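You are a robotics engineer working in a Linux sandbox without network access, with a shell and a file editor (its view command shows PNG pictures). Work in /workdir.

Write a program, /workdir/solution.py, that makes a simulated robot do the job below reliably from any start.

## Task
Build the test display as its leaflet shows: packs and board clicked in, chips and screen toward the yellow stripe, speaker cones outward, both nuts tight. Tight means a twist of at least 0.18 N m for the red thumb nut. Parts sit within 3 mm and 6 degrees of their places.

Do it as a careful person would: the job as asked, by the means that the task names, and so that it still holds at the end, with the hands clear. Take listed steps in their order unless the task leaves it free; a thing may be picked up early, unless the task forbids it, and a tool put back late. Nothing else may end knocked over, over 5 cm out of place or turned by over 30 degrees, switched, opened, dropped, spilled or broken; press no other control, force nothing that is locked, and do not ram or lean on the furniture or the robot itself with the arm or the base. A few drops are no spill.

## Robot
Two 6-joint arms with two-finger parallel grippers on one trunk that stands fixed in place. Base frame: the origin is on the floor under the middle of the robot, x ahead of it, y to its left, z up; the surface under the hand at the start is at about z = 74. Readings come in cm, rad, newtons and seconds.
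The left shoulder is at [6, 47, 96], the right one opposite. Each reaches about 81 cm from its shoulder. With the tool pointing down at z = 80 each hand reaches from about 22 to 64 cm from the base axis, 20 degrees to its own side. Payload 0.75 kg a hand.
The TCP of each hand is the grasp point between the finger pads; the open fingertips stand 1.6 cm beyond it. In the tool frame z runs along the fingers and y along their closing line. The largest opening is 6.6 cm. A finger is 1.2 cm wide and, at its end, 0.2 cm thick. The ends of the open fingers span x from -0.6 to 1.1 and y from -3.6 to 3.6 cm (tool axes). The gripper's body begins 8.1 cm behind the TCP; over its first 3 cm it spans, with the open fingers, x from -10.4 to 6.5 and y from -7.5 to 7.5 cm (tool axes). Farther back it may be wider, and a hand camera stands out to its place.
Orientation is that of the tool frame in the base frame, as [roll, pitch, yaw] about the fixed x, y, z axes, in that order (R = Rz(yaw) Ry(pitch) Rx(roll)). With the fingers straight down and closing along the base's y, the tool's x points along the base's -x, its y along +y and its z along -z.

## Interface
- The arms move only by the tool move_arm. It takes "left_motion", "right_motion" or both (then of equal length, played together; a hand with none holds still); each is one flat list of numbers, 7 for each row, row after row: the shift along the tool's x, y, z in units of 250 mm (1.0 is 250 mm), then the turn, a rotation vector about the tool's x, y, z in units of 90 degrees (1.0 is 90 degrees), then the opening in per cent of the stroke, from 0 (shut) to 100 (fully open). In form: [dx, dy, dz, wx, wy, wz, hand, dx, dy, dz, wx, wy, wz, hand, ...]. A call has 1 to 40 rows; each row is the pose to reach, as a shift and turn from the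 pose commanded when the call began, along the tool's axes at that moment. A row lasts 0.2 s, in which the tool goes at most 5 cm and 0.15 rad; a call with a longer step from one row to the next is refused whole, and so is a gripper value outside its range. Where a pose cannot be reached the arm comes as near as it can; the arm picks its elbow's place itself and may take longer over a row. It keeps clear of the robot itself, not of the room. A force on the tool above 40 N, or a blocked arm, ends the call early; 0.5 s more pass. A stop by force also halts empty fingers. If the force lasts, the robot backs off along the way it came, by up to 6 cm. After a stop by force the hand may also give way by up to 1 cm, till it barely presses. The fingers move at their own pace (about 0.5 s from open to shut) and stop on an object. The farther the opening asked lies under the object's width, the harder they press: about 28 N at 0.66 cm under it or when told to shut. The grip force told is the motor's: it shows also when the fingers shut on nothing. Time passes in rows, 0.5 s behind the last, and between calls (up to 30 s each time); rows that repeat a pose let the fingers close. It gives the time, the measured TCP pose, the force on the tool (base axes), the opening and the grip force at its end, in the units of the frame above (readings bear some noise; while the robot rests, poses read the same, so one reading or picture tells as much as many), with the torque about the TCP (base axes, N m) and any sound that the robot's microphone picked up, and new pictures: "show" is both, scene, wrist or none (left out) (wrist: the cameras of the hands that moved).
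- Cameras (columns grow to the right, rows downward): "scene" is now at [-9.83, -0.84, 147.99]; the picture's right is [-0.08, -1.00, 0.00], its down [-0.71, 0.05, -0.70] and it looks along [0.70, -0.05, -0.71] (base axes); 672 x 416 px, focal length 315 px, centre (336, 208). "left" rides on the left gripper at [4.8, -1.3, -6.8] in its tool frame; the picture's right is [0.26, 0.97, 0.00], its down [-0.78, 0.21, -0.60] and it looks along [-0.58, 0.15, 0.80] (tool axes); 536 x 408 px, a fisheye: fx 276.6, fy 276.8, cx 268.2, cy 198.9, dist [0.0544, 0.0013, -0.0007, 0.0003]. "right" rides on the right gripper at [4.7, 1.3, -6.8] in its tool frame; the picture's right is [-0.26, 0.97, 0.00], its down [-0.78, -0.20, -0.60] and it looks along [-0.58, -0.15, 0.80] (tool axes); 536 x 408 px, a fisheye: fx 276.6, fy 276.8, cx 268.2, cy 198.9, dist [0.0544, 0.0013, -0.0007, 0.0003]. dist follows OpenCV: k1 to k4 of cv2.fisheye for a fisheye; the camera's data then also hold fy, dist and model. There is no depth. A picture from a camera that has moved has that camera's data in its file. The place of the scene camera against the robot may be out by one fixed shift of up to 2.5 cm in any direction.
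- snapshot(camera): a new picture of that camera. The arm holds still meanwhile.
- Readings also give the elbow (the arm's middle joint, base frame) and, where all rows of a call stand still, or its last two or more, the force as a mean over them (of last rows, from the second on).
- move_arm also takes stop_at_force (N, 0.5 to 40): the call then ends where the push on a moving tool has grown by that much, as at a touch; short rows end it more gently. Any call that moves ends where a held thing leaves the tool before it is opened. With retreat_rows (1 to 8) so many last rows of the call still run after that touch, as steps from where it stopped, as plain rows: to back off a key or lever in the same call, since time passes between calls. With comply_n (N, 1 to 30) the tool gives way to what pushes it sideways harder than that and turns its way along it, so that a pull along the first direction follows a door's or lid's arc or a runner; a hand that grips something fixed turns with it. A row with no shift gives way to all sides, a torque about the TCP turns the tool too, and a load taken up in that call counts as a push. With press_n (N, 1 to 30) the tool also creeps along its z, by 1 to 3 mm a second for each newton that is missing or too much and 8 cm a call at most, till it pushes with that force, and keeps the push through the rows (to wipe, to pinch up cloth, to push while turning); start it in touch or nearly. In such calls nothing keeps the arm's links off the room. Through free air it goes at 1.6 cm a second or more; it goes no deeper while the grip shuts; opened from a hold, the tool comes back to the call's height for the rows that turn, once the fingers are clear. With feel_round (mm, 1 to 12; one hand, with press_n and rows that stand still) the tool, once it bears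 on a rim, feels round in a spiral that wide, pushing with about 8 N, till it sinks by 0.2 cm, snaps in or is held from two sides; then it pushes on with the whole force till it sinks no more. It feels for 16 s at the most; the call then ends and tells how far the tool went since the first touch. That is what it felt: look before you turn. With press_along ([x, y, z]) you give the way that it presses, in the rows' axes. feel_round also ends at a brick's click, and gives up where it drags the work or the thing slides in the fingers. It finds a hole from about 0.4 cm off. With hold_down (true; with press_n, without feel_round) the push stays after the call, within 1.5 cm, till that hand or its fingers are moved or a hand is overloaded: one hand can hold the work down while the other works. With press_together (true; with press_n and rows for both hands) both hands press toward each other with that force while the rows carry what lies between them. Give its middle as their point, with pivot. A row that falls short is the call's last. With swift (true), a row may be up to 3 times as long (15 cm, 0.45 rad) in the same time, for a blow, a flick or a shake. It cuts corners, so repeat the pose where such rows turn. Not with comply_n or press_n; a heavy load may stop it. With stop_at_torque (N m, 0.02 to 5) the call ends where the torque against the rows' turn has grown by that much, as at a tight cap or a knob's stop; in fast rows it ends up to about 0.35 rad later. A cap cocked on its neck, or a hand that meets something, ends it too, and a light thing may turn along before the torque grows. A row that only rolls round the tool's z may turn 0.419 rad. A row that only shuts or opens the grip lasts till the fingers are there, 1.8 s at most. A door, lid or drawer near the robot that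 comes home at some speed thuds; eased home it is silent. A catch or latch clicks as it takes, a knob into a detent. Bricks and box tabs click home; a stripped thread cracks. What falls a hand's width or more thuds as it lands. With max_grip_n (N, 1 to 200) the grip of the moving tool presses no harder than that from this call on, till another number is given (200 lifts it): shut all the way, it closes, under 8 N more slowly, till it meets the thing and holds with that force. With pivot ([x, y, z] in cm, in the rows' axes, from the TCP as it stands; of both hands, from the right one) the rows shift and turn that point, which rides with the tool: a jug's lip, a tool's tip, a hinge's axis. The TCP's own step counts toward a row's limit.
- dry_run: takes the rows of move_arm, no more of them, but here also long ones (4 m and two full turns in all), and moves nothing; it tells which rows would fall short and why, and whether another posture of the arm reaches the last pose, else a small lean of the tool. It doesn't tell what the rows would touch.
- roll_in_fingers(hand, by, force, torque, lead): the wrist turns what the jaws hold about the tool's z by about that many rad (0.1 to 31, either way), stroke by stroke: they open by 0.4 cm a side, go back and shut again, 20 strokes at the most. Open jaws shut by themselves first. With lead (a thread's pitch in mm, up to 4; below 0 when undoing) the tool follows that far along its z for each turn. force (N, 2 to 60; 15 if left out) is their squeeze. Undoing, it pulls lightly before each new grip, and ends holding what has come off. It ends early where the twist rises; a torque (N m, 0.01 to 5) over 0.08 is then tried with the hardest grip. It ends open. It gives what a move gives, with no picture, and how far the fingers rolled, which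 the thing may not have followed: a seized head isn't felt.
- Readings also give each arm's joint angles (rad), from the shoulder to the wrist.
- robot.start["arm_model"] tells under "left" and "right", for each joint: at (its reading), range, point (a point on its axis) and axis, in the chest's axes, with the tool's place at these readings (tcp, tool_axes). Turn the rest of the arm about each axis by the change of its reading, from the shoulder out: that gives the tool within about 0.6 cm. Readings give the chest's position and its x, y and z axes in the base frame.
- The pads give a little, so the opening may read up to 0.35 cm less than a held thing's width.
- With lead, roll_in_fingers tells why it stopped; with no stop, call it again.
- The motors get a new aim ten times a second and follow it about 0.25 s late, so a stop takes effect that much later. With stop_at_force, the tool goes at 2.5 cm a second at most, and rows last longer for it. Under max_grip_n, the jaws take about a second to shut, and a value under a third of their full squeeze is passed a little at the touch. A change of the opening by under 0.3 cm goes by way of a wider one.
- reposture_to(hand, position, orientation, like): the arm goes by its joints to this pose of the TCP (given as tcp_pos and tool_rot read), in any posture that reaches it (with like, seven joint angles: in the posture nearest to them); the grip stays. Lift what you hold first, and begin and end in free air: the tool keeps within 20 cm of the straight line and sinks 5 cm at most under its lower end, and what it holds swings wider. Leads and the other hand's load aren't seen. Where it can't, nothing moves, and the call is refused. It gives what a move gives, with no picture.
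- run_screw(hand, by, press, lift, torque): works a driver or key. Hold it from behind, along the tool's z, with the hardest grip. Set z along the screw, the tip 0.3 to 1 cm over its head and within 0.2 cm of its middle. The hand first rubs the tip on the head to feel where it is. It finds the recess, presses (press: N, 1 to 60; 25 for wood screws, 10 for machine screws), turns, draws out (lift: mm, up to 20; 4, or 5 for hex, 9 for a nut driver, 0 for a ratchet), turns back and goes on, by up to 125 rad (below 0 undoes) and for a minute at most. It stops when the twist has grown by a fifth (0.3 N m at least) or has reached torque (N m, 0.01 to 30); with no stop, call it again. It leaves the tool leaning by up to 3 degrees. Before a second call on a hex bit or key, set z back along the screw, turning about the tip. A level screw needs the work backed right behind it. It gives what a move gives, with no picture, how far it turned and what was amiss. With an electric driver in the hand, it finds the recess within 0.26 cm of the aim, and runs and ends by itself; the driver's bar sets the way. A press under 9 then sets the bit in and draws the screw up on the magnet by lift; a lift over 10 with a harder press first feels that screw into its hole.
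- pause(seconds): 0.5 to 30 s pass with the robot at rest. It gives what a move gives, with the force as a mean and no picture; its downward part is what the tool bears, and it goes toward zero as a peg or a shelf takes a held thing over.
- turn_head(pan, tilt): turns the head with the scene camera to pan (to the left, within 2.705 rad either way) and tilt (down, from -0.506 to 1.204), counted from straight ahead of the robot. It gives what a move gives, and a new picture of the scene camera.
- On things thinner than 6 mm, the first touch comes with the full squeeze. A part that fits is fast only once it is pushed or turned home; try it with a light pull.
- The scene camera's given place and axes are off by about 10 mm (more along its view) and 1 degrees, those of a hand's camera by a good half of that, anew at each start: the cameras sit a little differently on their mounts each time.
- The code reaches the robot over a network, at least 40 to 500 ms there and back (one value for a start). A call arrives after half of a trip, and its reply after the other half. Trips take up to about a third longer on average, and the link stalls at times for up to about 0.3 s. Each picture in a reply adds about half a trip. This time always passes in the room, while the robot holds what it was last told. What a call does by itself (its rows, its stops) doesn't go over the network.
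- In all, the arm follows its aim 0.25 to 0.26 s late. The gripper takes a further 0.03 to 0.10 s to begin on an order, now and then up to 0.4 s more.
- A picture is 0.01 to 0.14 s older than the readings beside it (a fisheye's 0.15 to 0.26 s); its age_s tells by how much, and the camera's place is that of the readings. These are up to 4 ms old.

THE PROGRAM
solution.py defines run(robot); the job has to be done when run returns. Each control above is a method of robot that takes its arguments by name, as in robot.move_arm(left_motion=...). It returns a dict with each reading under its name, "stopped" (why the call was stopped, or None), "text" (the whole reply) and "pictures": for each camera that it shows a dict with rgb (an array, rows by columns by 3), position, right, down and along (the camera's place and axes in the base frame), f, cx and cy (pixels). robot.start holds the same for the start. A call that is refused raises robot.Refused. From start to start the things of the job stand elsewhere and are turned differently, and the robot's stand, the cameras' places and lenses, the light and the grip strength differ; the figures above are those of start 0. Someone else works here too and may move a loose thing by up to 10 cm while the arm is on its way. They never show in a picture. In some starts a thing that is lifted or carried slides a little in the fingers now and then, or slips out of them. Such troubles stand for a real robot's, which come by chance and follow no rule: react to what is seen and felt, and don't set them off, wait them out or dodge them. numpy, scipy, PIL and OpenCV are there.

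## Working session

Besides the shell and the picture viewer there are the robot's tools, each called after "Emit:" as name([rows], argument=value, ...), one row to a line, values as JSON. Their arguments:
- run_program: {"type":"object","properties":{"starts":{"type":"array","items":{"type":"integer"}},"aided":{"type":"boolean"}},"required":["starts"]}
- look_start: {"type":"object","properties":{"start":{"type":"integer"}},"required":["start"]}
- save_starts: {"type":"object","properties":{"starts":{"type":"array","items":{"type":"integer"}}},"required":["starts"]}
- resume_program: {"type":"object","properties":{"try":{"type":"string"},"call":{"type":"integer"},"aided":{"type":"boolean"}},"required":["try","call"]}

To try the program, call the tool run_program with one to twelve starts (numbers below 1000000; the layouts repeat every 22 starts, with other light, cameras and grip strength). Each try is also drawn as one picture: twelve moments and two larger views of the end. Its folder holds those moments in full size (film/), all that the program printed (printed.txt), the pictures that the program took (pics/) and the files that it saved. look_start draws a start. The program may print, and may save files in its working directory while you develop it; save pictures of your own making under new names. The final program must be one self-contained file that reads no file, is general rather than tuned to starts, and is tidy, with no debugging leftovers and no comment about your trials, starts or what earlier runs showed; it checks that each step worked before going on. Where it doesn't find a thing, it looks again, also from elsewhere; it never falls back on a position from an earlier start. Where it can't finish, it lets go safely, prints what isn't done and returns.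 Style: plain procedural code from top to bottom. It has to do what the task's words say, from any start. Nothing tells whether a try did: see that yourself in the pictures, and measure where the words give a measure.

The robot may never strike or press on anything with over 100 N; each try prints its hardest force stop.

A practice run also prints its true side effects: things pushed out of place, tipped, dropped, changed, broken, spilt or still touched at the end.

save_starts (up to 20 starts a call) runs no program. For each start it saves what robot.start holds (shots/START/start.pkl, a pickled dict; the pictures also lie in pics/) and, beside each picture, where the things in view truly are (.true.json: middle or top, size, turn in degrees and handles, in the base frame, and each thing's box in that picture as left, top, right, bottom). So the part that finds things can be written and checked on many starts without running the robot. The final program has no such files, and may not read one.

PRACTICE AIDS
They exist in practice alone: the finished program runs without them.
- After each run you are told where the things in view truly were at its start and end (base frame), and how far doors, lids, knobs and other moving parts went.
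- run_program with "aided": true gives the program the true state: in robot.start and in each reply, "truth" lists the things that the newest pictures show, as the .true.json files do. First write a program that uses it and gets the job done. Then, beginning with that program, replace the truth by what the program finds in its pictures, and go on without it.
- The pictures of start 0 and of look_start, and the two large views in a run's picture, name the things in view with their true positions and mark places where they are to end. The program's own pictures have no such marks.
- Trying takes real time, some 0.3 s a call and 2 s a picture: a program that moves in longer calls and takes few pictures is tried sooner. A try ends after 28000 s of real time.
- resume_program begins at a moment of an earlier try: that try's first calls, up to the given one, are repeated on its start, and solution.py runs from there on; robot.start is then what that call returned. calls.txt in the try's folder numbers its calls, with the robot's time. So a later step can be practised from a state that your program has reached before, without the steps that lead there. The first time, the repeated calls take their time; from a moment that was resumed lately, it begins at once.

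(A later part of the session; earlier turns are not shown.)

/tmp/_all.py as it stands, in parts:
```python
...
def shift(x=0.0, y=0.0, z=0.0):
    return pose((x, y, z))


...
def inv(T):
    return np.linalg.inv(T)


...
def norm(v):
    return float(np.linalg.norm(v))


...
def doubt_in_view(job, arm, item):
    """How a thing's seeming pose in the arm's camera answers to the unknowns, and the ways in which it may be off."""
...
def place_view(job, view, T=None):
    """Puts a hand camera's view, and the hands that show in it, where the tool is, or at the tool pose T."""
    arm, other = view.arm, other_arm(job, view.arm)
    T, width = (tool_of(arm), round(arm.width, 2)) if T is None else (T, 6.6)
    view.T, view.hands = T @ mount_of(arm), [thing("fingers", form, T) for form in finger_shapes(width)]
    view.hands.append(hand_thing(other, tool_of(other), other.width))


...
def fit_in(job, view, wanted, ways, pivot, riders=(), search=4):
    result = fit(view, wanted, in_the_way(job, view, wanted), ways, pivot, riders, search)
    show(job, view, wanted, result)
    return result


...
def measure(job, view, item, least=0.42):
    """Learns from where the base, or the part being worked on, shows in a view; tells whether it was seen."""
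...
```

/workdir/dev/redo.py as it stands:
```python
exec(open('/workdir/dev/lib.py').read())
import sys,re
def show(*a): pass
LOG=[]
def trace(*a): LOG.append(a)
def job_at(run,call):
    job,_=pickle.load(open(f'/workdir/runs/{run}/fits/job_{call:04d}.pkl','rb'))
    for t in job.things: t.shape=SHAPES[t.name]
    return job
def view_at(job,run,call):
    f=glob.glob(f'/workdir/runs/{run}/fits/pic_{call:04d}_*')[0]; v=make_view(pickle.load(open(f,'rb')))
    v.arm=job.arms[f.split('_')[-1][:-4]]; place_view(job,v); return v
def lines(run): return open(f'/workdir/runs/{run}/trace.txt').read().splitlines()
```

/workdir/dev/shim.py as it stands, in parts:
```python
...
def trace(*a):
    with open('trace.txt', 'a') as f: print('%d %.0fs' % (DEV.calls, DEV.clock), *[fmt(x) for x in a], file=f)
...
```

View /workdir/v/m.png

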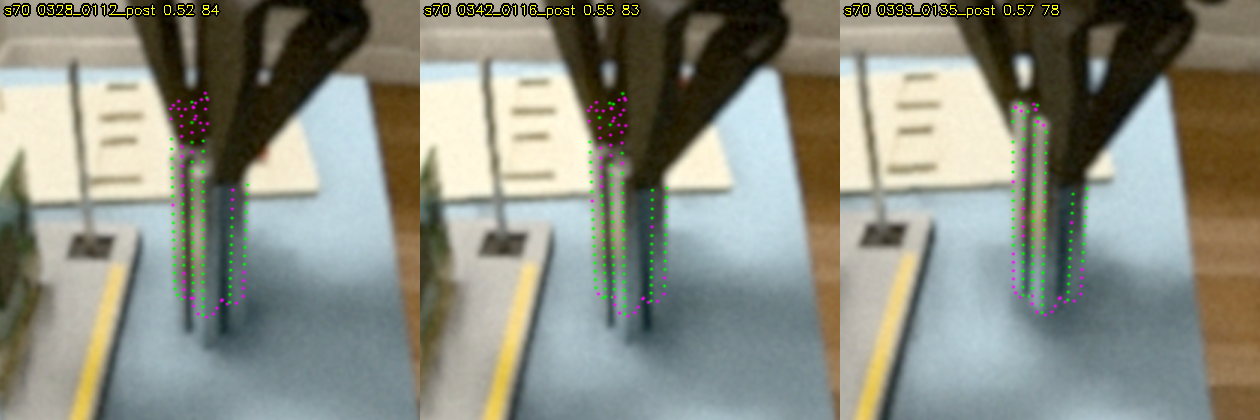

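```bash
cd /workdir; cat > dev/t50.py <<'E'
exec(open('/workdir/dev/redo.py').read())
for d in sorted(glob.glob('runs/'+sys.argv[1]+'_start*')):
    run=d[5:]; L=lines(run)
    for i,l in enumerate(L):
        w=l.split()
        if len(w)>3 and w[2]=='measure' and w[3] in sys.argv[2].split(',') and i+1<len(L) and ' hover ' in L[i+1]:
            n=int(w[0])
            try: job=job_at(run,n)
            except Exception as e: continue
            arm=[a for a in job.arms.values() if a.held][0]
            watched,own=view_at(job,run,n-1),view_at(job,run,n)
            measure(job,watched,job.base); place_view(job,own); measure(job,own,job.base); place_view(job,watched); place_view(job,own)
            part=arm.held; T=part.T; out=[]
            for view in (watched,own):
                o=[]
                for drop in (0,.45,.9,1.35,1.8):
                    part.T=T; _,ways=doubt_in_view(job,view.arm,part); part.T=T@shift(z=-drop)
                    r=fit_in(job,view,[part],ways,part.T[:3,3],(),3)
                    o.append((r.score,r.count,-(inv(T)@part.T)[2,3]))
                k=int(np.argmax([x[0] for x in o]))
                out.append(' '.join('%.2f@%4.1f'%(s,z) for s,c,z in o)+(' n%3d'%o[0][1])+(' **' if o[k][0]>o[0][0]+.02 and abs(o[k][2]-o[0][2])>.3 else '   '))
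            print(run[4:],n,w[3],L[i+1].split()[3],' | '.join(out),flush=True)
E
(timeout 560 python3 dev/t50.py 020 post > v/t50a.txt 2>&1 & timeout 560 python3 dev/t50.py 018 post > v/t50b.txt 2>&1; wait); cat v/t50a.txt v/t50b.txt | cut -c1-170
```

```text
start46 151 post 0 0.60@ 0.0 0.56@ 0.6 0.53@ 0.8 0.52@ 1.4 0.54@ 1.7 n 67    | 0.36@ 0.3 0.37@ 0.4 0.37@ 0.4 0.37@ 0.4 0.28@ 1.4 n219   
start46 173 post 0 0.68@-0.1 0.68@-0.0 0.57@ 0.8 0.57@ 1.2 0.55@ 1.6 n106    | 0.52@-0.1 0.52@-0.1 0.52@-0.1 0.37@ 0.6 0.28@ 1.6 n238   
start46 201 post 0 0.67@ 0.2 0.67@ 0.2 0.66@ 0.2 0.48@ 1.4 0.47@ 1.7 n 84    | 0.51@ 0.2 0.51@ 0.2 0.50@ 0.2 0.49@ 0.3 0.33@ 1.3 n222   
start46 227 post 0 0.64@ 0.2 0.62@ 0.2 0.61@ 0.3 0.61@ 0.4 0.50@ 2.0 n104    | 0.71@ 0.2 0.71@ 0.2 0.71@ 0.2 0.56@ 0.6 0.47@ 1.7 n255   
start46 256 post 0 0.48@ 0.1 0.49@ 0.2 0.48@ 0.2 0.35@ 1.1 0.34@ 1.5 n102    | 0.58@ 0.0 0.58@ 0.0 0.58@ 0.0 0.40@ 1.2 0.38@ 1.9 n227   
start50 182 post 0 0.61@ 0.0 0.59@ 0.2 0.52@ 0.9 0.51@ 1.2 0.57@ 1.7 n 80    | 0.48@ 0.0 0.47@ 0.0 0.47@ 0.0 0.48@ 0.0 0.28@ 1.8 n244   
start50 204 post 0 0.71@ 0.1 0.72@ 0.1 0.68@ 0.3 0.60@ 1.4 0.58@ 1.7 n 84    | 0.48@ 0.1 0.48@ 0.2 0.48@ 0.2 0.48@ 0.2 0.25@ 1.2 n249   
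start50 231 post 0 0.53@ 0.1 0.53@ 0.3 0.51@ 0.4 0.51@ 0.5 0.40@ 1.7 n 96    | 0.61@-0.0 0.61@ 0.0 0.61@ 0.0 0.42@ 1.1 0.39@ 1.7 n249   
start50 263 post 0 0.50@ 0.0 0.50@ 0.1 0.48@ 0.3 0.45@ 0.4 0.42@ 1.6 n 95    | 0.50@-0.1 0.49@-0.1 0.50@-0.0 0.26@ 1.0 0.25@ 1.5 n233   
start50 287 post 0 0.62@ 0.1 0.60@ 0.4 0.62@ 0.5 0.61@ 0.5 0.52@ 1.6 n 85    | 0.45@ 0.2 0.46@ 0.2 0.46@ 0.2 0.26@ 1.1 0.21@ 1.8 n246   
start50 317 post 0 0.53@ 0.1 0.53@ 0.1 0.53@ 0.1 0.35@ 1.2 0.34@ 1.5 n135    | 0.65@ 0.0 0.70@ 0.1 0.69@ 0.1 0.42@ 1.3 0.42@ 1.6 n211   
start51 221 post 0 0.67@-0.0 0.59@ 0.7 0.60@ 0.8 0.56@ 1.4 0.56@ 1.8 n 66    | 0.40@ 0.1 0.39@ 0.1 0.39@ 0.1 0.38@ 0.2 0.33@ 0.8 n236   
start51 242 post 0 0.69@ 0.1 0.68@ 0.1 0.69@ 0.2 0.56@ 1.3 0.54@ 1.8 n110    | 0.59@ 0.0 0.59@ 0.0 0.59@ 0.0 0.59@ 0.0 0.35@ 1.7 n257   
start51 269 post 0 0.79@ 0.1 0.79@ 0.1 0.78@ 0.1 0.57@ 1.2 0.55@ 1.4 n101    | 0.49@-0.0 0.49@-0.0 0.49@-0.0 0.39@ 0.7 0.27@ 1.9 n242   
start51 280 post 0 0.73@ 0.0 0.72@ 0.1 0.72@ 0.1 0.56@ 1.1 0.50@ 1.9 n 99    | 0.49@-0.1 0.49@-0.1 0.49@-0.1 0.37@ 0.6 0.26@ 2.1 n240   
start51 292 post 0 0.76@-0.1 0.76@-0.1 0.62@ 0.7 0.57@ 1.2 0.52@ 1.7 n102    | 0.40@-0.4 0.32@ 0.2 0.32@ 0.3 0.19@ 1.4 0.18@ 1.7 n242   
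start51 322 post 0 0.66@-0.1 0.64@-0.0 0.59@ 0.3 0.49@ 1.3 0.47@ 1.5 n103    | 0.75@-0.0 0.75@-0.0 0.75@-0.0 0.44@ 1.1 0.38@ 1.6 n265   
start51 350 post 0 0.52@ 0.1 0.53@ 0.2 0.53@ 0.2 0.39@ 1.1 0.36@ 1.5 n 87    | 0.48@ 0.1 0.50@ 0.2 0.50@ 0.2 0.35@ 1.0 0.30@ 1.5 n228   
start52 166 post 0 0.67@ 0.1 0.68@ 0.1 0.67@ 0.1 0.49@ 0.9 0.43@ 1.6 n122    | 0.75@ 0.0 0.75@ 0.0 0.57@ 0.4 0.52@ 1.0 0.47@ 1.6 n216   
start52 196 post 0 0.78@ 0.1 0.77@ 0.1 0.68@ 0.6 0.64@ 1.1 0.59@ 1.7 n 85    | 0.47@ 0.0 0.47@ 0.0 0.47@ 0.0 0.30@ 0.9 0.22@ 1.4 n217   
start52 224 post 0 0.62@ 0.1 0.62@ 0.1 0.49@ 1.0 0.49@ 1.0 0.43@ 1.7 n106    | 0.72@ 0.1 0.72@ 0.1 0.72@ 0.1 0.46@ 1.1 0.41@ 1.4 n213   
start52 255 post 0 0.67@ 0.0 0.67@ 0.1 0.65@ 0.1 0.50@ 1.2 0.49@ 1.5 n101    | 0.54@ 0.0 0.54@ 0.1 0.53@ 0.1 0.34@ 1.1 0.27@ 1.9 n198   
start53 156 post 0 0.68@ 0.0 0.67@ 0.1 0.66@ 0.1 0.65@ 0.1 0.45@ 1.8 n106    | 0.63@ 0.0 0.62@ 0.1 0.61@ 0.0 0.38@ 1.2 0.35@ 1.6 n279   
start53 185 post 0 0.60@ 0.2 0.60@ 0.2 0.61@ 0.2 0.44@ 1.4 0.45@ 1.6 n 73    | 0.45@ 0.3 0.46@ 0.3 0.46@ 0.3 0.30@ 1.0 0.25@ 1.3 n258   
start53 212 post 0 0.73@ 0.1 0.72@ 0.1 0.71@ 0.2 0.53@ 1.2 0.50@ 1.8 n 96    | 0.54@ 0.1 0.54@ 0.1 0.54@ 0.1 0.35@ 1.4 0.35@ 1.4 n269   
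start53 236 post 0 0.63@ 0.2 0.63@ 0.2 0.62@ 0.3 0.42@ 1.0 0.37@ 1.8 n 91    | 0.50@ 0.1 0.50@ 0.2 0.50@ 0.2 0.35@ 1.2 0.31@ 1.4 n259   
start54 193 post 0 0.68@ 0.2 0.69@ 0.2 0.69@ 0.2 0.69@ 0.2 0.46@ 1.5 n128    | 0.71@ 0.1 0.71@ 0.1 0.71@ 0.1 0.47@ 1.1 0.45@ 1.8 n250   
start54 220 post 0 0.72@ 0.1 0.72@ 0.1 0.72@ 0.1 0.56@ 1.1 0.54@ 1.5 n101    | 0.62@ 0.1 0.62@ 0.1 0.61@ 0.1 0.44@ 1.2 0.36@ 2.1 n240   
start54 246 post 0 0.69@-0.0 0.68@-0.0 0.58@ 0.5 0.52@ 1.0 0.51@ 1.8 n101    | 0.73@-0.0 0.73@-0.0 0.73@-0.0 0.52@ 0.5 0.40@ 1.5 n256   
start54 272 post 0 0.61@ 0.1 0.61@ 0.2 0.57@ 0.2 0.42@ 1.1 0.39@ 1.9 n 91    | 0.52@ 0.1 0.52@ 0.1 0.52@ 0.1 0.37@ 1.2 0.37@ 1.2 n223   
start55 136 post 0 0.61@ 0.0 0.61@ 0.1 0.61@ 0.1 0.47@ 1.0 0.47@ 1.7 n117    | 0.57@ 0.1 0.57@ 0.1 0.57@ 0.1 0.43@ 0.6 0.32@ 1.7 n242   
start55 164 post 0 0.58@ 0.1 0.58@ 0.1 0.58@ 0.1 0.40@ 1.2 0.38@ 1.4 n 85    | 0.45@ 0.2 0.45@ 0.2 0.44@ 0.2 0.45@ 0.2 0.29@ 1.2 n225   
start55 187 post 0 0.65@ 0.2 0.65@ 0.3 0.66@ 0.3 0.51@ 1.1 0.48@ 1.7 n 94    | 0.52@ 0.2 0.52@ 0.2 0.51@ 0.2 0.45@ 0.9 0.44@ 0.9 n241   
start55 216 post 0 0.70@ 0.0 0.70@ 0.0 0.60@ 0.5 0.57@ 1.3 0.56@ 1.4 n 81    | 0.49@ 0.3 0.49@ 0.3 0.49@ 0.3 0.50@ 0.3 0.33@ 1.5 n229   
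start56 212 post 0 0.70@-0.1 0.68@-0.1 0.51@ 0.9 0.50@ 1.1 0.46@ 1.6 n109    | 0.71@-0.0 0.71@-0.0 0.71@-0.0 0.53@ 0.3 0.35@ 1.7 n204   
start56 224 post 0 0.70@ 0.0 0.69@ 0.0 0.69@ 0.1 0.49@ 1.3 0.48@ 1.6 n110    | 0.70@ 0.1 0.70@ 0.1 0.70@ 0.1 0.69@ 0.1 0.35@ 1.6 n198   
start56 247 post 0 0.64@ 0.1 0.64@ 0.1 0.62@ 0.3 0.51@ 1.1 0.49@ 1.5 n 86    | 0.45@ 0.2 0.46@ 0.3 0.45@ 0.3 0.45@ 0.3 0.34@ 1.3 n192   
start56 272 post 0 0.73@-0.1 0.72@-0.1 0.56@ 0.8 0.53@ 1.3 0.52@ 1.3 n107    | 0.68@-0.0 0.68@-0.0 0.68@-0.0 0.37@ 1.3 0.37@ 1.4 n204   
start56 296 post 0 0.78@-0.1 0.78@-0.1 0.59@ 0.8 0.57@ 1.0 0.53@ 1.5 n 98    | 0.48@ 0.3 0.49@ 0.3 0.49@ 0.3 0.49@ 0.4 0.38@ 1.2 n182   
start59 90 post 0 0.58@ 0.1 0.57@ 0.2 0.51@ 0.9 0.51@ 1.4 0.52@ 1.6 n 72    | 0.51@ 0.1 0.51@ 0.1 0.50@ 0.1 0.40@ 0.8 0.33@ 1.4 n181   
start59 211 post 0 0.74@ 0.0 0.73@ 0.1 0.72@ 0.2 0.56@ 1.4 0.53@ 1.8 n 85    | 0.55@ 0.0 0.55@ 0.0 0.54@ 0.1 0.35@ 1.0 0.29@ 1.6 n219   
start59 240 post 0 0.73@ 0.1 0.72@ 0.1 0.72@ 0.2 0.53@ 1.3 0.50@ 1.6 n 85    | 0.52@ 0.0 0.53@ 0.1 0.53@ 0.1 0.38@ 1.0 0.32@ 1.8 n168   
start59 266 post 0 0.71@ 0.0 0.71@ 0.0 0.61@ 0.8 0.57@ 1.0 0.53@ 1.9 n108    | 0.73@-0.0 0.73@-0.0 0.73@-0.0 0.56@ 0.6 0.41@ 1.5 n192   
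start59 290 post 0 0.57@ 0.2 0.57@ 0.3 0.58@ 0.3 0.38@ 1.2 0.38@ 1.5 n 97    | 0.54@ 0.1 0.54@ 0.1 0.54@ 0.2 0.38@ 1.3 0.36@ 1.8 n155   
start62 206 post 0 0.67@-0.1 0.66@-0.1 0.52@ 0.7 0.47@ 1.6 0.46@ 1.9 n 87    | 0.49@ 0.0 0.49@ 0.0 0.49@ 0.0 0.46@ 0.1 0.24@ 1.3 n218   
start62 235 post 0 0.46@ 0.3 0.55@ 0.8 0.56@ 0.8 0.55@ 0.9 0.42@ 1.6 n 87 ** | 0.45@ 0.7 0.46@ 0.8 0.47@ 0.9 0.46@ 0.9 0.48@ 0.9 n204   
start62 244 post 0 0.56@ 0.2 0.56@ 0.2 0.56@ 0.3 0.44@ 1.4 0.40@ 1.6 n 78    | 0.44@ 0.3 0.45@ 0.3 0.45@ 0.4 0.43@ 0.5 0.31@ 1.4 n199   
start62 249 post 1 0.53@ 0.1 0.54@ 0.2 0.41@ 0.9 0.40@ 1.3 0.39@ 1.7 n 86    | 0.44@ 0.2 0.47@ 0.3 0.34@ 1.1 0.34@ 1.3 0.30@ 1.5 n198   
start62 274 post 0 0.72@ 0.1 0.69@ 0.3 0.61@ 0.7 0.61@ 0.9 0.49@ 1.9 n 76    | 0.55@ 0.0 0.55@ 0.0 0.55@ 0.1 0.36@ 1.0 0.28@ 1.7 n203   
start62 299 post 0 0.65@-0.1 0.65@-0.0 0.65@ 0.0 0.43@ 1.4 0.40@ 1.8 n 82    | 0.60@ 0.0 0.60@ 0.0 0.60@ 0.1 0.37@ 1.1 0.37@ 1.1 n216   
start70 195 post 0 0.58@ 0.5 0.55@ 0.7 0.54@ 0.8 0.52@ 1.4 0.53@ 1.7 n 78    | 0.40@ 0.3 0.40@ 0.3 0.40@ 0.4 0.39@ 0.4 0.25@ 1.3 n240   
start70 218 post 0 0.72@ 0.2 0.72@ 0.2 0.72@ 0.3 0.59@ 1.2 0.56@ 1.7 n104    | 0.57@ 0.1 0.57@ 0.1 0.57@ 0.1 0.57@ 0.1 0.37@ 1.3 n242   
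start70 229 post 0 0.69@ 0.0 0.69@ 0.0 0.67@ 0.1 0.54@ 1.4 0.54@ 1.6 n109    | 0.58@-0.1 0.58@-0.1 0.57@-0.1 0.38@ 1.1 0.35@ 1.8 n240   
start70 254 post 0 0.48@ 0.0 0.48@ 0.1 0.44@ 0.9 0.44@ 1.2 0.31@ 1.8 n 97    | 0.70@ 0.1 0.70@ 0.1 0.71@ 0.1 0.48@ 0.9 0.43@ 1.6 n263   
start70 288 post 0 0.55@-0.1 0.56@-0.1 0.44@ 0.7 0.44@ 1.3 0.43@ 1.6 n115    | 0.73@ 0.0 0.73@ 0.0 0.73@ 0.0 0.49@ 1.2 0.48@ 1.7 n276   
start70 301 post 0 0.54@-0.0 0.53@ 0.0 0.53@ 0.0 0.50@ 0.2 0.45@ 1.9 n106    | 0.73@ 0.1 0.74@ 0.1 0.73@ 0.1 0.50@ 1.2 0.47@ 1.8 n273   
start70 328 post 0 0.52@ 0.0 0.54@ 0.7 0.53@ 0.7 0.60@ 1.9 0.59@ 1.9 n 84 ** | 0.36@ 0.1 0.37@ 0.6 0.54@ 2.0 0.54@ 2.0 0.54@ 2.0 n265 **
start70 342 post 0 0.55@-0.1 0.56@ 0.5 0.57@ 1.0 0.60@ 1.6 0.61@ 1.7 n 83 ** | 0.35@ 0.2 0.51@ 1.7 0.51@ 1.7 0.52@ 1.7 0.52@ 1.7 n260 **
start70 356 post 0 0.48@-0.1 0.50@ 0.4 0.50@ 0.9 0.50@ 1.2 0.57@ 1.8 n 83 ** | 0.37@ 0.0 0.39@ 0.6 0.52@ 1.7 0.52@ 1.7 0.52@ 1.7 n267 **
start70 360 post 1 0.53@ 0.0 0.54@ 0.5 0.54@ 0.9 0.63@ 1.7 0.64@ 1.8 n 88 ** | 0.39@ 0.1 0.41@ 0.7 0.39@ 0.9 0.55@ 1.8 0.57@ 1.8 n274 **
start70 369 post 0 0.47@-0.1 0.45@ 0.1 0.50@ 1.0 0.56@ 1.8 0.56@ 1.9 n 73 ** | 0.30@-0.0 0.29@ 0.5 0.48@ 1.6 0.48@ 1.6 0.48@ 1.6 n273 **
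start70 372 post 1 0.52@-0.1 0.53@ 0.5 0.54@ 0.9 0.57@ 1.3 0.64@ 1.9 n 78 ** | 0.35@-0.1 0.33@ 0.4 0.33@ 0.9 0.49@ 1.7 0.49@ 1.7 n276 **
start70 393 post 0 0.57@ 0.1 0.56@ 0.3 0.53@ 0.8 0.53@ 1.5 0.53@ 1.9 n 78    | 0.48@ 0.1 0.48@ 0.1 0.47@ 0.1 0.44@ 0.2 0.44@ 0.3 n252   
start70 415 post 0 0.67@ 0.2 0.67@ 0.2 0.59@ 0.8 0.57@ 1.0 0.55@ 1.7 n 92    | 0.48@ 0.3 0.48@ 0.3 0.49@ 0.3 0.49@ 0.3 0.45@ 0.4 n230   
start70 444 post 0 0.63@ 0.1 0.64@ 0.1 0.45@ 0.9 0.43@ 1.3 0.44@ 1.3 n111    | 0.53@-0.1 0.53@-0.1 0.39@ 0.5 0.35@ 1.5 0.35@ 1.5 n259   
start24 133 post 0 0.64@-0.0 0.61@ 0.3 0.56@ 0.9 0.53@ 1.4 0.56@ 1.7 n 67    | 0.37@ 0.1 0.39@ 0.1 0.37@ 0.1 0.35@ 0.3 0.27@ 0.7 n281   
start24 155 post 0 0.72@ 0.0 0.72@ 0.1 0.71@ 0.1 0.54@ 1.3 0.53@ 1.9 n108    | 0.51@-0.0 0.51@-0.0 0.52@-0.0 0.38@ 0.8 0.28@ 1.7 n239   
start24 179 post 0 0.73@ 0.2 0.74@ 0.2 0.73@ 0.3 0.71@ 0.3 0.55@ 1.5 n 86    | 0.52@ 0.1 0.52@ 0.1 0.52@ 0.1 0.40@ 0.9 0.27@ 2.1 n274   
start24 208 post 0 0.71@ 0.1 0.71@ 0.1 0.55@ 0.9 0.55@ 0.9 0.50@ 1.8 n105    | 0.72@ 0.1 0.72@ 0.1 0.72@ 0.1 0.48@ 0.8 0.45@ 1.5 n299   
start24 237 post 0 0.55@-0.1 0.54@ 0.0 0.54@ 0.1 0.40@ 1.1 0.33@ 1.9 n106    | 0.52@-0.0 0.52@-0.0 0.52@-0.0 0.32@ 1.4 0.32@ 1.7 n272   
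start41 186 post 0 0.71@ 0.0 0.71@ 0.0 0.71@ 0.0 0.70@ 0.1 0.45@ 1.7 n110    | 0.63@ 0.0 0.63@ 0.0 0.63@ 0.0 0.38@ 1.5 0.37@ 1.7 n246   
start41 214 post 0 0.70@ 0.1 0.71@ 0.1 0.71@ 0.1 0.55@ 1.2 0.53@ 1.6 n 95    | 0.48@ 0.0 0.48@ 0.0 0.48@ 0.0 0.34@ 0.8 0.24@ 1.7 n237   
start41 239 post 0 0.69@ 0.0 0.69@ 0.0 0.51@ 1.1 0.50@ 1.1 0.47@ 2.0 n106    | 0.68@ 0.0 0.68@ 0.0 0.52@ 0.2 0.43@ 0.4 0.37@ 1.8 n243   
start41 266 post 0 0.57@ 0.3 0.57@ 0.3 0.57@ 0.4 0.42@ 1.0 0.40@ 1.6 n 96    | 0.49@ 0.1 0.50@ 0.1 0.49@ 0.2 0.49@ 0.2 0.28@ 1.6 n219   
start41 279 post 0 0.57@ 0.1 0.56@ 0.1 0.41@ 0.8 0.41@ 1.0 0.36@ 1.7 n101    | 0.50@-0.1 0.50@-0.1 0.50@-0.1 0.34@ 1.0 0.27@ 1.8 n221   
start43 171 post 0 0.68@ 0.1 0.68@ 0.1 0.68@ 0.1 0.68@ 0.2 0.48@ 1.6 n116    | 0.52@ 0.3 0.52@ 0.3 0.51@ 0.3 0.51@ 0.3 0.16@ 1.6 n153   
start43 196 post 0 0.55@ 0.0 0.55@ 0.1 0.46@ 0.8 0.42@ 1.0 0.39@ 1.6 n105    | 0.60@-0.0 0.60@-0.0 0.45@ 0.3 0.37@ 1.2 0.36@ 1.5 n229   
start43 228 post 0 0.69@-0.1 0.67@-0.0 0.54@ 0.9 0.53@ 1.2 0.53@ 1.7 n 81    | 0.41@ 0.1 0.40@ 0.1 0.41@ 0.1 0.41@ 0.1 0.25@ 1.6 n222   
start43 253 post 0 0.64@ 0.0 0.64@ 0.1 0.60@ 0.2 0.48@ 1.3 0.45@ 1.7 n 75    | 0.58@ 0.1 0.58@ 0.1 0.57@ 0.1 0.55@ 0.1 0.30@ 1.2 n191   
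start43 281 post 0 0.73@ 0.1 0.74@ 0.1 0.74@ 0.1 0.53@ 1.2 0.52@ 1.7 n107    | 0.59@ 0.0 0.59@ 0.0 0.60@ 0.0 0.39@ 1.2 0.38@ 1.8 n213   
start44 161 post 0 0.74@-0.6 0.71@ 0.3 0.72@ 0.3 0.61@ 1.1 0.64@ 1.9 n 70    | 0.42@ 0.2 0.42@ 0.3 0.42@ 0.3 0.43@ 0.4 0.25@ 1.6 n231   
start44 183 post 0 0.56@-0.0 0.58@ 0.3 0.59@ 0.4 0.44@ 1.3 0.44@ 1.4 n 96 ** | 0.49@ 0.0 0.49@ 0.2 0.49@ 0.2 0.35@ 1.0 0.26@ 1.8 n240   
start44 211 post 0 0.72@-0.0 0.73@ 0.0 0.54@ 0.8 0.50@ 1.5 0.51@ 1.8 n105    | 0.60@-0.1 0.60@-0.1 0.60@-0.1 0.35@ 1.2 0.31@ 1.7 n244   
start44 235 post 0 0.72@ 0.2 0.71@ 0.2 0.61@ 0.9 0.61@ 1.5 0.63@ 1.9 n 75    | 0.50@ 0.1 0.49@ 0.2 0.50@ 0.2 0.51@ 0.3 0.33@ 1.6 n221   
start44 256 post 0 0.76@-0.0 0.75@-0.0 0.76@-0.0 0.55@ 1.3 0.50@ 1.9 n100    | 0.57@ 0.1 0.57@ 0.1 0.57@ 0.1 0.38@ 0.9 0.32@ 1.9 n244   
start44 283 post 0 0.66@ 0.0 0.66@ 0.0 0.65@ 0.0 0.55@ 0.4 0.46@ 1.6 n116    | 0.59@-0.0 0.60@ 0.0 0.59@ 0.0 0.46@ 0.6 0.38@ 1.4 n234   
start45 129 post 0 0.63@-0.0 0.65@-0.0 0.64@ 0.1 0.48@ 0.9 0.41@ 1.5 n110    | 0.70@-0.0 0.71@-0.0 0.65@-0.0 0.43@ 1.3 0.40@ 1.8 n236   
start45 144 post 0 0.67@ 0.2 0.67@ 0.2 0.68@ 0.2 0.66@ 0.2 0.43@ 1.5 n117    | 0.72@ 0.0 0.72@ 0.0 0.47@ 0.7 0.43@ 1.3 0.40@ 1.7 n235   
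start45 176 post 0 0.51@ 0.1 0.51@ 0.1 0.51@ 0.1 0.32@ 1.2 0.28@ 1.8 n 94    | 0.56@-0.0 0.55@-0.0 0.56@ 0.0 0.38@ 0.8 0.27@ 1.8 n227   
start45 189 post 0 0.46@-0.1 0.46@-0.0 0.45@ 0.0 0.27@ 1.3 0.23@ 1.7 n 93    | 0.54@-0.1 0.55@-0.1 0.54@-0.1 0.37@ 0.7 0.28@ 1.4 n225   
start45 216 post 0 0.67@ 0.0 0.66@ 0.1 0.56@ 0.6 0.52@ 1.3 0.52@ 1.8 n105    | 0.66@-0.0 0.66@-0.0 0.67@-0.0 0.44@ 0.5 0.35@ 1.2 n244   
start45 239 post 0 0.54@ 0.2 0.54@ 0.3 0.53@ 0.3 0.39@ 1.1 0.39@ 1.2 n 95    | 0.54@ 0.2 0.54@ 0.3 0.54@ 0.3 0.54@ 0.3 0.30@ 1.8 n223   
start47 206 post 0 0.67@-0.2 0.66@-0.2 0.52@ 0.7 0.47@ 1.4 0.50@ 1.9 n102    | 0.44@ 0.1 0.44@ 0.1 0.43@ 0.1 0.35@ 0.8 0.28@ 1.9 n243   
start47 231 post 0 0.59@ 0.2 0.59@ 0.2 0.59@ 0.3 0.49@ 1.0 0.43@ 1.4 n 90    | 0.40@ 0.3 0.44@ 0.4 0.44@ 0.4 0.30@ 1.3 0.30@ 1.4 n227   
start47 241 post 0 0.61@-0.1 0.61@-0.0 0.52@ 0.7 0.52@ 0.7 0.45@ 1.6 n 84    | 0.42@ 0.1 0.44@ 0.2 0.44@ 0.2 0.30@ 1.2 0.26@ 1.4 n227   
start47 254 post 0 0.61@-0.0 0.60@ 0.0 0.50@ 0.6 0.48@ 0.7 0.43@ 1.2 n 88    | 0.37@-0.1 0.34@-0.0 0.27@ 1.1 0.28@ 1.2 0.22@ 1.8 n238   
start47 279 post 0 0.72@ 0.1 0.73@ 0.1 0.72@ 0.1 0.53@ 1.1 0.48@ 2.1 n 94    | 0.50@ 0.1 0.50@ 0.1 0.49@ 0.1 0.40@ 1.0 0.33@ 1.6 n230   
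start47 304 post 0 0.58@ 0.0 0.58@ 0.0 0.42@ 0.8 0.41@ 1.2 0.38@ 1.8 n 89    | 0.43@ 0.2 0.45@ 0.2 0.46@ 0.2 0.34@ 1.3 0.29@ 1.8 n222   
start47 314 post 0 0.53@ 0.0 0.54@ 0.0 0.54@ 0.1 0.39@ 1.2 0.35@ 1.9 n 91    | 0.45@ 0.2 0.46@ 0.2 0.48@ 0.3 0.37@ 0.9 0.30@ 1.8 n220   
start48 182 post 0 0.64@ 0.0 0.63@ 0.3 0.58@ 1.0 0.57@ 1.4 0.58@ 1.8 n 61    | 0.45@ 0.1 0.44@ 0.1 0.45@ 0.2 0.33@ 1.0 0.33@ 1.1 n193   
start48 203 post 0 0.63@-0.2 0.65@ 0.3 0.65@ 0.3 0.60@ 1.6 0.59@ 1.6 n 97 ** | 0.57@ 0.0 0.57@ 0.1 0.56@ 0.1 0.43@ 0.8 0.30@ 1.8 n219   
start48 233 post 0 0.49@ 0.1 0.49@ 0.1 0.39@ 1.0 0.38@ 1.1 0.40@ 1.8 n100    | 0.75@ 0.1 0.76@ 0.1 0.76@ 0.1 0.47@ 0.9 0.43@ 1.6 n190   
start48 247 post 0 0.50@-0.3 0.48@ 0.5 0.45@ 0.5 0.40@ 1.2 0.36@ 1.9 n103    | 0.74@ 0.0 0.74@ 0.0 0.74@ 0.0 0.45@ 1.5 0.44@ 1.9 n192   
start48 258 post 0 0.53@ 0.2 0.53@ 0.2 0.46@ 1.1 0.44@ 1.1 0.39@ 2.0 n102    | 0.67@ 0.2 0.67@ 0.2 0.67@ 0.2 0.68@ 0.2 0.35@ 1.8 n197   
start48 289 post 0 0.57@-0.2 0.57@-0.2 0.47@ 0.4 0.44@ 1.2 0.43@ 1.2 n139    | 0.61@ 0.1 0.63@ 0.2 0.63@ 0.2 0.63@ 0.2 0.61@ 0.2 n137   
start48 316 post 0 0.61@ 0.2 0.64@ 0.5 0.63@ 0.7 0.55@ 1.3 0.63@ 1.8 n 62 ** | 0.51@ 0.4 0.50@ 0.4 0.50@ 0.4 0.50@ 0.5 0.50@ 0.5 n197   
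start48 341 post 0 0.62@-0.1 0.62@ 0.0 0.62@ 0.1 0.50@ 1.2 0.47@ 1.7 n 81    | 0.53@ 0.1 0.53@ 0.1 0.49@ 0.2 0.48@ 0.2 0.28@ 1.1 n216   
start48 374 post 0 0.68@ 0.1 0.67@ 0.1 0.68@ 0.2 0.49@ 1.2 0.48@ 2.0 n101    | 0.61@-0.0 0.61@-0.0 0.61@-0.0 0.47@ 0.6 0.38@ 1.7 n187   
start49 195 post 0 0.59@-0.1 0.59@-0.0 0.59@-0.0 0.43@ 1.2 0.40@ 1.7 n103    | 0.70@ 0.0 0.70@ 0.0 0.70@ 0.0 0.41@ 1.4 0.40@ 1.9 n258   
start49 226 post 0 0.66@ 0.2 0.66@ 0.2 0.66@ 0.2 0.51@ 1.0 0.48@ 1.7 n 71    | 0.49@ 0.3 0.49@ 0.3 0.49@ 0.4 0.49@ 0.4 0.34@ 1.3 n219   
start49 254 post 0 0.72@-0.1 0.69@-0.0 0.71@-0.1 0.52@ 1.3 0.52@ 2.1 n101    | 0.65@-0.1 0.66@-0.1 0.65@-0.1 0.35@ 0.9 0.31@ 1.8 n257   
start49 283 post 1 0.55@ 1.3 0.54@ 1.4 0.54@ 1.4 0.56@ 1.6 0.54@ 1.4 n 97    | 0.48@ 1.6 0.49@ 1.6 0.50@ 1.6 0.49@ 1.6 0.49@ 1.6 n189   
start49 286 post 2 0.52@ 0.1 0.50@ 0.2 0.40@ 0.8 0.38@ 1.3 0.38@ 1.8 n104    | 0.48@ 0.1 0.48@ 0.3 0.47@ 0.4 0.28@ 1.3 0.29@ 1.8 n190   
start57 182 post 0 0.66@-0.1 0.66@-0.1 0.50@ 0.8 0.49@ 1.1 0.46@ 1.5 n112    | 0.63@-0.0 0.63@-0.0 0.63@-0.0 0.51@ 0.5 0.35@ 1.5 n209   
start57 209 post 0 0.68@ 0.1 0.68@ 0.1 0.64@ 0.2 0.52@ 1.0 0.47@ 1.7 n 71    | 0.45@ 0.1 0.45@ 0.2 0.45@ 0.3 0.45@ 0.3 0.30@ 1.3 n189   
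start57 237 post 0 0.61@ 0.2 0.61@ 0.2 0.61@ 0.2 0.47@ 1.1 0.45@ 1.5 n 95    | 0.55@ 0.1 0.55@ 0.1 0.55@ 0.1 0.42@ 1.0 0.42@ 1.0 n210   
start57 261 post 0 0.56@ 0.1 0.56@ 0.1 0.55@ 0.2 0.38@ 1.3 0.36@ 1.4 n 90    | 0.53@ 0.1 0.53@ 0.1 0.52@ 0.1 0.37@ 1.4 0.36@ 1.4 n191   
start58 166 post 0 0.57@ 0.0 0.56@ 0.1 0.52@ 0.4 0.46@ 1.3 0.46@ 1.5 n 66    | 0.42@ 0.2 0.42@ 0.2 0.42@ 0.2 0.20@ 1.2 0.22@ 1.9 n266   
start58 187 post 0 0.66@ 0.2 0.66@ 0.2 0.65@ 0.3 0.53@ 0.9 0.49@ 1.5 n 79    | 0.51@ 0.2 0.52@ 0.2 0.52@ 0.2 0.35@ 1.2 0.36@ 1.2 n229   
start58 201 post 0 0.63@ 0.1 0.62@ 0.2 0.62@ 0.2 0.50@ 0.9 0.45@ 1.4 n 82    | 0.52@ 0.1 0.52@ 0.1 0.52@ 0.1 0.38@ 1.0 0.38@ 1.0 n230   
start58 226 post 0 0.66@ 0.1 0.66@ 0.1 0.62@ 0.2 0.47@ 1.1 0.46@ 1.5 n 89    | 0.52@ 0.0 0.53@ 0.1 0.52@ 0.1 0.42@ 0.7 0.32@ 1.6 n263   
start58 257 post 0 0.61@-0.1 0.61@-0.1 0.61@-0.1 0.47@ 1.2 0.44@ 1.4 n125    | 0.66@-0.2 0.65@-0.0 0.65@-0.0 0.43@ 1.3 0.42@ 1.7 n272   
start58 281 post 0 0.59@ 0.1 0.60@ 0.1 0.60@ 0.2 0.40@ 1.0 0.37@ 1.4 n111    | 0.55@-0.0 0.55@ 0.0 0.48@ 0.6 0.47@ 0.6 0.33@ 1.7 n255   
start60 222 post 0 0.60@-0.0 0.60@ 0.1 0.59@ 0.1 0.59@ 0.1 0.40@ 1.7 n109    | 0.68@ 0.0 0.68@ 0.0 0.68@ 0.0 0.40@ 1.1 0.38@ 1.5 n263   
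start60 249 post 0 0.59@ 0.4 0.59@ 0.4 0.58@ 0.4 0.58@ 0.5 0.41@ 1.6 n 86    | 0.45@ 0.6 0.45@ 0.6 0.45@ 0.6 0.45@ 0.6 0.44@ 0.6 n229   
start60 275 post 0 0.71@ 0.0 0.72@ 0.1 0.68@ 0.2 0.53@ 1.3 0.50@ 1.6 n105    | 0.54@ 0.0 0.54@ 0.0 0.54@ 0.0 0.37@ 1.0 0.29@ 1.8 n260   
start60 307 post 0 0.71@ 0.0 0.71@ 0.0 0.70@ 0.1 0.55@ 1.0 0.53@ 1.3 n107    | 0.50@ 0.1 0.51@ 0.1 0.51@ 0.1 0.48@ 0.2 0.30@ 1.1 n243   
```

```bash
cd /workdir; (timeout 570 python3 dev/t50.py 020 pack,board,speaker,wall,screen > v/t50c.txt 2>&1 & timeout 570 python3 dev/t50.py 018 pack,board,speaker,wall,screen > v/t50d.txt 2>&1; wait); wc -l v/t50c.txt v/t50d.txt; cat v/t50c.txt v/t50d.txt | grep '\*\*' | cut -c1-170; echo; grep -h "UNSEEN" runs/0{18,20}_start*/trace.txt | awk '{print $4}' | sort | uniq -c
```

```text
  116 v/t50c.txt
  114 v/t50d.txt
  230 total
start50 53 pack 0 0.74@ 1.6 0.74@ 1.6 0.75@ 1.7 0.75@ 1.7 0.75@ 1.8 n105    | 0.43@-0.1 0.45@ 0.7 0.71@ 1.8 0.72@ 1.8 0.71@ 1.8 n256 **
start52 139 board 0 0.72@ 0.0 0.72@ 0.0 0.72@ 0.0 0.72@ 0.0 0.72@ 0.0 n186    | 0.29@-0.1 0.30@ 0.1 0.38@ 1.4 0.33@ 1.5 0.34@ 1.6 n170 **
start54 113 board 0 0.74@-0.0 0.74@-0.0 0.74@-0.0 0.36@ 1.0 0.23@ 1.7 n198    | 0.25@-0.0 0.26@ 0.0 0.35@ 1.2 0.33@ 1.3 0.32@ 1.5 n172 **
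start54 136 board 0 0.75@ 0.0 0.74@ 0.0 0.74@ 0.0 0.36@ 1.2 0.25@ 1.4 n198    | 0.27@ 0.2 0.29@ 0.3 0.29@ 0.4 0.31@ 1.9 0.27@ 2.0 n174 **
start58 49 pack 0 0.75@ 0.2 0.76@ 0.3 0.77@ 0.5 0.78@ 0.7 0.67@ 1.5 n109 ** | 0.60@ 0.7 0.60@ 0.7 0.60@ 0.7 0.60@ 0.7 0.60@ 0.7 n234   

     73 base
      4 board
     93 lid
     12 nut
      2 post
      1 speaker
```

```bash
cd /workdir; python3 - <<'E'
import glob,re,numpy as np
for f in sorted(glob.glob('runs/0[12][780]_start*/trace.txt')):
    if f[5:8] not in('017','018','020'): continue
    for l in open(f):
        w=l.split()
        if len(w)>3 and w[2]=='settle':
            v=[float(x) for x in re.findall(r'-?\d+\.?\d*',l[l.index('['):l.index(']')])]
            if np.linalg.norm(v)>7.5: print(f[5:16],l.strip()[:70])
E
grep " pack " v/t50c.txt v/t50d.txt | awk '{print $1,$2,$4,"|",$(NF-10),$(NF-9),$(NF-8),$(NF-7),$(NF-6),$(NF-5),$(NF-4),$(NF-3),$(NF-2),$(NF-1),$NF}' | cut -c12- | awk 'NR%4==0' | head -30
```

```text
017_start27 543 1228s settle 0 [-3.12 2.09 -10.8] [0.86 0.97 -0.81]
017_start28 550 1238s settle 0 [-0.77 2.13 -8.14] [0.61 0.42 -1.34]
017_start28 595 1319s settle 0 [-0.60 0.17 -13.7] [-0.84 0.51 0.10]
017_start28 676 1555s settle 0 [-2.17 -2.73 -12.6] [-1.31 1.05 -1.05]
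017_start29 601 1346s settle 0 [-1.79 2.27 -10.1] [1.08 0.73 -0.89]
017_start29 714 1636s settle 0 [-2.58 -3.54 -11.8] [-1.25 1.05 -1.14]
017_start30 621 1322s settle 0 [-2.89 2.39 -9.91] [1.03 0.71 -1.10]
017_start30 719 1594s settle 0 [-3.59 -2.53 -12.6] [-1.22 1.08 -1.24]
017_start31 511 1102s settle 0 [-1.98 3.44 -9.84] [1.13 0.70 -0.90]
017_start31 598 1373s settle 0 [-2.74 -2.22 -8.67] [-0.78 0.95 -1.40]
017_start32 134 301s settle 0 [-1.04 -1.72 -7.33] [-0.38 0.57 -0.15]
017_start32 501 1116s settle 0 [-2.12 2.54 -11.7] [1.01 0.72 -1.00]
017_start32 600 1388s settle 0 [-3.46 -2.08 -11.7] [-1.04 0.95 -0.95]
017_start32 623 1414s settle 0 [-1.22 -1.62 -12.3] [-1.06 0.71 -0.54]
017_start34 665 1651s settle 0 [-0.77 -2.24 -8.79] [-0.87 1.06 -1.44]
017_start37 455 949s settle 0 [0.79 -0.25 7.49] [-0.50 -0.29 0.23]
017_start37 672 1512s settle 0 [-4.13 2.81 -10.1] [1.18 0.98 0.02]
017_start37 755 1776s settle 0 [-0.82 -1.62 -10.2] [-0.84 0.88 -1.02]
017_start39 483 1121s settle 0 [-2.24 -2.99 -10.9] [-1.37 0.70 -0.99]
017_start39 572 1402s settle 0 [-2.54 -2.56 -8.93] [-0.77 0.87 -1.03]
017_start40 506 1229s settle 0 [-2.22 -3.17 -9.24] [-1.07 0.67 -0.58]
017_start40 595 1510s settle 0 [-1.65 -3.02 -7.16] [-0.84 0.67 -1.17]
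017_start42 498 1232s settle 0 [-3.40 4.18 -10.3] [1.24 0.76 -0.56]
017_start42 520 1267s settle 0 [-0.84 2.69 -11.3] [0.93 0.28 -0.03]
017_start42 623 1570s settle 0 [-1.86 -2.95 -8.99] [-0.90 0.76 -1.15]
018_start24 366 849s settle 0 [0.63 7.96 3.95] [5.55 -0.22 1.09]
018_start24 518 1322s settle 0 [-2.68 3.62 -11.1] [1.05 0.73 -0.25]
018_start24 616 1622s settle 0 [-2.12 -2.65 -9.91] [-0.91 1.14 -0.93]
018_start41 522 1248s settle 0 [-2.56 3.36 -9.34] [1.11 0.73 -0.90]
018_start41 611 1541s settle 0 [-1.60 -2.50 -11.6] [-1.17 0.88 -1.52]
018_start43 504 1295s settle 0 [-2.75 1.84 -7.24] [0.62 0.73 -0.89]
018_start43 618 1639s settle 0 [-3.27 0.80 -12.3] [0.91 0.93 -0.50]
018_start44 306 636s settle 0 [-5.04 1.06 -7.01] [0.61 0.51 -0.17]
018_start44 307 637s settle 1 [-5.69 1.47 -6.54] [0.98 1.04 -0.23]
018_start44 308 638s settle 2 [-5.12 0.48 -6.32] [0.70 0.86 -0.16]
018_start44 318 649s settle 0 [9.76 2.98 1.55] [-0.51 -0.70 1.00]
018_start44 663 1530s settle 0 [-3.14 1.33 -11.9] [0.88 0.80 -1.01]
018_start45 487 1158s settle 0 [-2.44 3.03 -10.2] [0.87 0.87 -1.26]
018_start45 577 1439s settle 0 [-2.05 -3.05 -10.3] [-0.95 1.27 -1.11]
018_start47 346 698s settle 2 [2.39 -4.28 7.63] [-1.07 -1.06 0.24]
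018_start47 618 1332s settle 0 [-1.82 -2.65 -10.1] [-1.01 0.46 -1.25]
018_start47 712 1606s settle 0 [-3.82 -2.11 -8.11] [-0.86 0.74 -1.18]
018_start49 283 602s settle 0 [0.87 -0.71 16.1] [2.03 0.11 -0.14]
018_start49 550 1273s settle 0 [-1.66 2.21 -7.89] [0.62 0.65 -1.79]
018_start49 640 1554s settle 0 [-1.95 -3.19 -11.3] [-1.11 0.73 -1.53]
018_start57 514 1218s settle 0 [-2.97 3.33 -10.0] [1.13 0.83 -1.01]
018_start57 614 1518s settle 0 [-2.06 -2.43 -8.93] [-1.08 0.62 -0.92]
018_start58 641 1526s settle 0 [-1.48 -3.13 -12.7] [-1.45 1.02 -1.06]
018_start60 590 1396s settle 0 [-2.50 -3.73 -11.4] [-0.95 1.04 -1.03]
018_start60 674 1664s settle 0 [-3.04 -3.32 -10.6] [-1.00 1.00 -0.99]
020_start46 344 736s settle 2 [-4.39 -6.06 2.06] [-0.38 -0.09 -0.45]
020_start46 515 1198s settle 0 [-3.23 3.20 -8.43] [1.52 0.77 -1.10]
020_start46 608 1476s settle 0 [-2.22 -2.56 -9.79] [-0.87 1.01 -1.17]
020_start50 47 123s settle 0 [0.06 -4.51 -9.29] [-1.03 0.19 0.11]
020_start50 48 124s settle 1 [-0.15 -4.82 -9.29] [-1.05 0.33 0.20]
020_start50 49 125s settle 2 [-0.68 -4.98 -9.19] [-1.01 0.58 0.18]
020_start50 50 126s settle 3 [-0.95 -5.09 -9.21] [-0.91 0.69 -0.16]
020_start50 51 128s settle 4 [-1.20 -5.08 -9.21] [-0.90 0.59 -0.34]
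020_start50 53 128s settle 0 [-1.92 -5.89 4.40] [2.43 0.28 -0.05]
020_start50 55 130s settle 2 [2.94 3.25 6.93] [0.46 -1.20 0.90]
020_start50 56 132s settle 3 [2.74 4.30 7.17] [0.85 -1.07 0.45]
020_start50 57 133s settle 4 [2.60 4.09 7.17] [0.84 -0.88 0.41]
020_start50 59 133s settle 0 [2.22 3.43 7.98] [0.31 -0.80 0.25]
020_start50 60 135s settle 1 [2.24 3.17 7.52] [0.62 -0.29 -0.33]
020_start50 61 136s settle 2 [2.23 1.98 7.06] [0.27 -0.28 -0.18]
020_start50 63 138s settle 4 [-11.8 7.27 0.03] [-0.06 0.83 0.50]
020_start50 65 138s settle 0 [-11.8 7.20 0.71] [-0.25 0.88 0.52]
020_start50 564 1212s settle 0 [-2.36 3.97 -8.25] [1.19 0.90 -1.18]
020_start50 616 1291s settle 0 [-1.79 -0.04 -14.6] [-0.60 0.73 -0.00]
020_start50 691 1510s settle 0 [-1.60 -2.27 -13.2] [-1.26 0.63 -1.03]
020_start51 376 834s settle 0 [1.84 -3.19 6.71] [-0.58 -0.40 0.00]
020_start51 614 1450s settle 0 [-2.73 3.22 -10.2] [1.26 0.71 -0.65]
020_start51 705 1746s settle 0 [-2.62 -2.34 -10.1] [-0.82 0.76 -1.42]
020_start52 520 1366s settle 0 [-3.63 3.47 -9.85] [1.21 0.82 -0.79]
020_start52 604 1659s settle 0 [-1.99 -2.98 -11.4] [-0.83 0.96 -1.12]
020_start53 359 715s settle 0 [1.51 -10.7 -8.51] [-7.14 -0.08 -1.72]
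020_start53 516 1114s settle 0 [-2.72 3.13 -10.3] [1.17 0.69 -1.16]
020_start53 604 1378s settle 0 [-2.23 -2.61 -8.18] [-0.86 0.79 -1.19]
020_start54 435 992s settle 0 [-7.39 -4.13 -16.5] [-1.14 1.24 -0.03]
020_start54 436 994s settle 1 [-7.23 -4.42 -16.4] [-1.20 2.14 0.07]
020_start54 437 995s settle 2 [-6.22 -3.72 -16.5] [-1.12 2.02 0.01]
020_start54 438 997s settle 3 [-5.43 -3.39 -16.7] [-1.03 1.63 0.10]
020_start54 581 1438s settle 0 [-2.28 2.38 -12.3] [1.11 0.98 -1.09]
020_start54 678 1733s settle 0 [-2.61 -2.52 -12.0] [-0.83 0.84 -0.66]
020_start55 475 1114s settle 0 [-2.18 3.05 -9.82] [1.13 0.77 -0.41]
020_start55 573 1403s settle 0 [-1.88 -3.46 -9.76] [-1.01 1.03 -1.45]
020_start56 515 1208s settle 0 [-2.27 3.16 -8.09] [0.91 0.64 -1.12]
020_start56 601 1475s settle 0 [-2.14 -4.43 -9.82] [-1.12 0.68 -0.96]
020_start59 558 1506s settle 0 [-4.08 2.90 -10.0] [1.07 0.81 -0.60]
020_start59 647 1804s settle 0 [-2.05 -2.54 -10.3] [-0.93 0.94 -0.25]
020_start62 230 532s settle 0 [-1.34 -3.32 -9.49] [-0.54 0.57 -0.24]
020_start62 231 533s settle 1 [-1.17 -5.46 -8.80] [-0.89 0.56 -0.40]
020_start62 232 534s settle 2 [-2.50 -7.55 -6.79] [-0.99 0.73 -0.10]
020_start62 244 546s settle 0 [2.71 -6.68 3.58] [-3.50 -0.66 -0.43]
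020_start62 245 548s settle 1 [2.49 -6.75 3.92] [-0.77 -0.33 -0.38]
020_start62 246 549s settle 2 [-2.60 6.68 3.56] [0.65 -0.33 0.52]
020_start62 535 1261s settle 0 [-1.98 -2.61 -8.50] [-1.03 0.40 -1.10]
020_start70 698 1644s settle 0 [-2.81 2.06 -9.21] [0.72 0.97 -0.81]
020_start70 746 1743s settle 0 [-1.09 -1.85 -10.8] [-0.42 0.85 0.20]
020_start70 878 2057s settle 0 [-2.50 -2.25 -13.3] [-1.44 1.33 -0.94]
start50 59 1 | 0.70@ 0.3 0.76@ 0.3 0.56@ 0.7 0.50@ 1.2 0.44@ 1.7 n224
start50 123 0 | n 87 | 0.65@-0.2 0.65@-0.2 0.65@-0.2 0.29@ 1.1 0.28@ 1.2 n234
start51 121 0 | 0.85@ 0.2 n181 | 0.67@-0.0 0.68@-0.0 0.67@-0.0 0.68@-0.0 0.61@ 0.2 n355
start52 79 0 | 0.73@ 0.0 0.74@ 0.0 0.73@ 0.0 0.73@ 0.0 0.49@ 1.3 n370
start53 77 0 | n 93 | 0.74@-0.0 0.74@-0.0 0.74@-0.0 0.48@ 0.8 0.48@ 0.9 n395
start54 87 0 | 0.67@ 0.2 0.68@ 0.2 0.67@ 0.2 0.67@ 0.2 0.37@ 1.7 n274
start56 96 0 | 0.74@ 0.0 0.74@ 0.0 0.74@ 0.0 0.40@ 0.8 0.39@ 1.5 n494
start56 158 0 | | 0.57@-0.0 0.58@ 0.0 0.59@ 0.1 0.56@ 0.2 0.36@ 0.4 n197
start59 133 0 | 0.75@ 0.0 0.75@ 0.0 0.75@ 0.0 0.68@ 0.4 0.66@ 0.5 n251
start62 125 0 | 0.71@ 0.0 0.71@ 0.0 0.71@ 0.0 0.32@ 1.5 0.32@ 1.5 n503
start70 74 0 | 0.60@ 0.1 0.60@ 0.1 0.61@ 0.1 0.60@ 0.2 0.38@ 0.9 n288
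start24 78 0 | 0.57@ 0.1 0.57@ 0.1 0.57@ 0.1 0.44@ 0.5 0.36@ 1.2 n317
start41 120 0 | 0.59@ 0.0 0.60@ 0.1 0.59@ 0.1 0.59@ 0.1 0.17@ 1.4 n202
start43 99 0 | 0.74@ 0.0 0.74@ 0.0 0.74@ 0.1 0.74@ 0.1 0.61@ 0.4 n345
start44 100 0 | 0.60@ 0.4 0.60@ 0.4 0.60@ 0.4 0.61@ 0.4 0.60@ 0.4 n235
start47 49 0 | 0.62@ 0.2 0.62@ 0.2 0.62@ 0.2 0.62@ 0.2 0.41@ 0.8 n240
start47 152 0 | 0.59@ 0.3 0.59@ 0.5 0.58@ 0.5 0.59@ 0.5 0.45@ 0.8 n225
start48 127 0 | 0.58@ 0.1 0.57@ 0.1 0.59@ 0.1 0.54@ 0.2 0.33@ 1.8 n152
start49 140 0 | 0.56@ 0.1 0.56@ 0.1 0.56@ 0.1 0.57@ 0.1 0.20@ 1.4 n223
start57 101 1 | n148 | 0.73@-0.1 0.73@-0.1 0.33@ 1.0 0.40@ 1.4 0.40@ 1.4 n438
start58 98 0 | 0.56@ 0.1 0.57@ 0.1 0.56@ 0.1 0.57@ 0.2 0.26@ 1.6 n261
```

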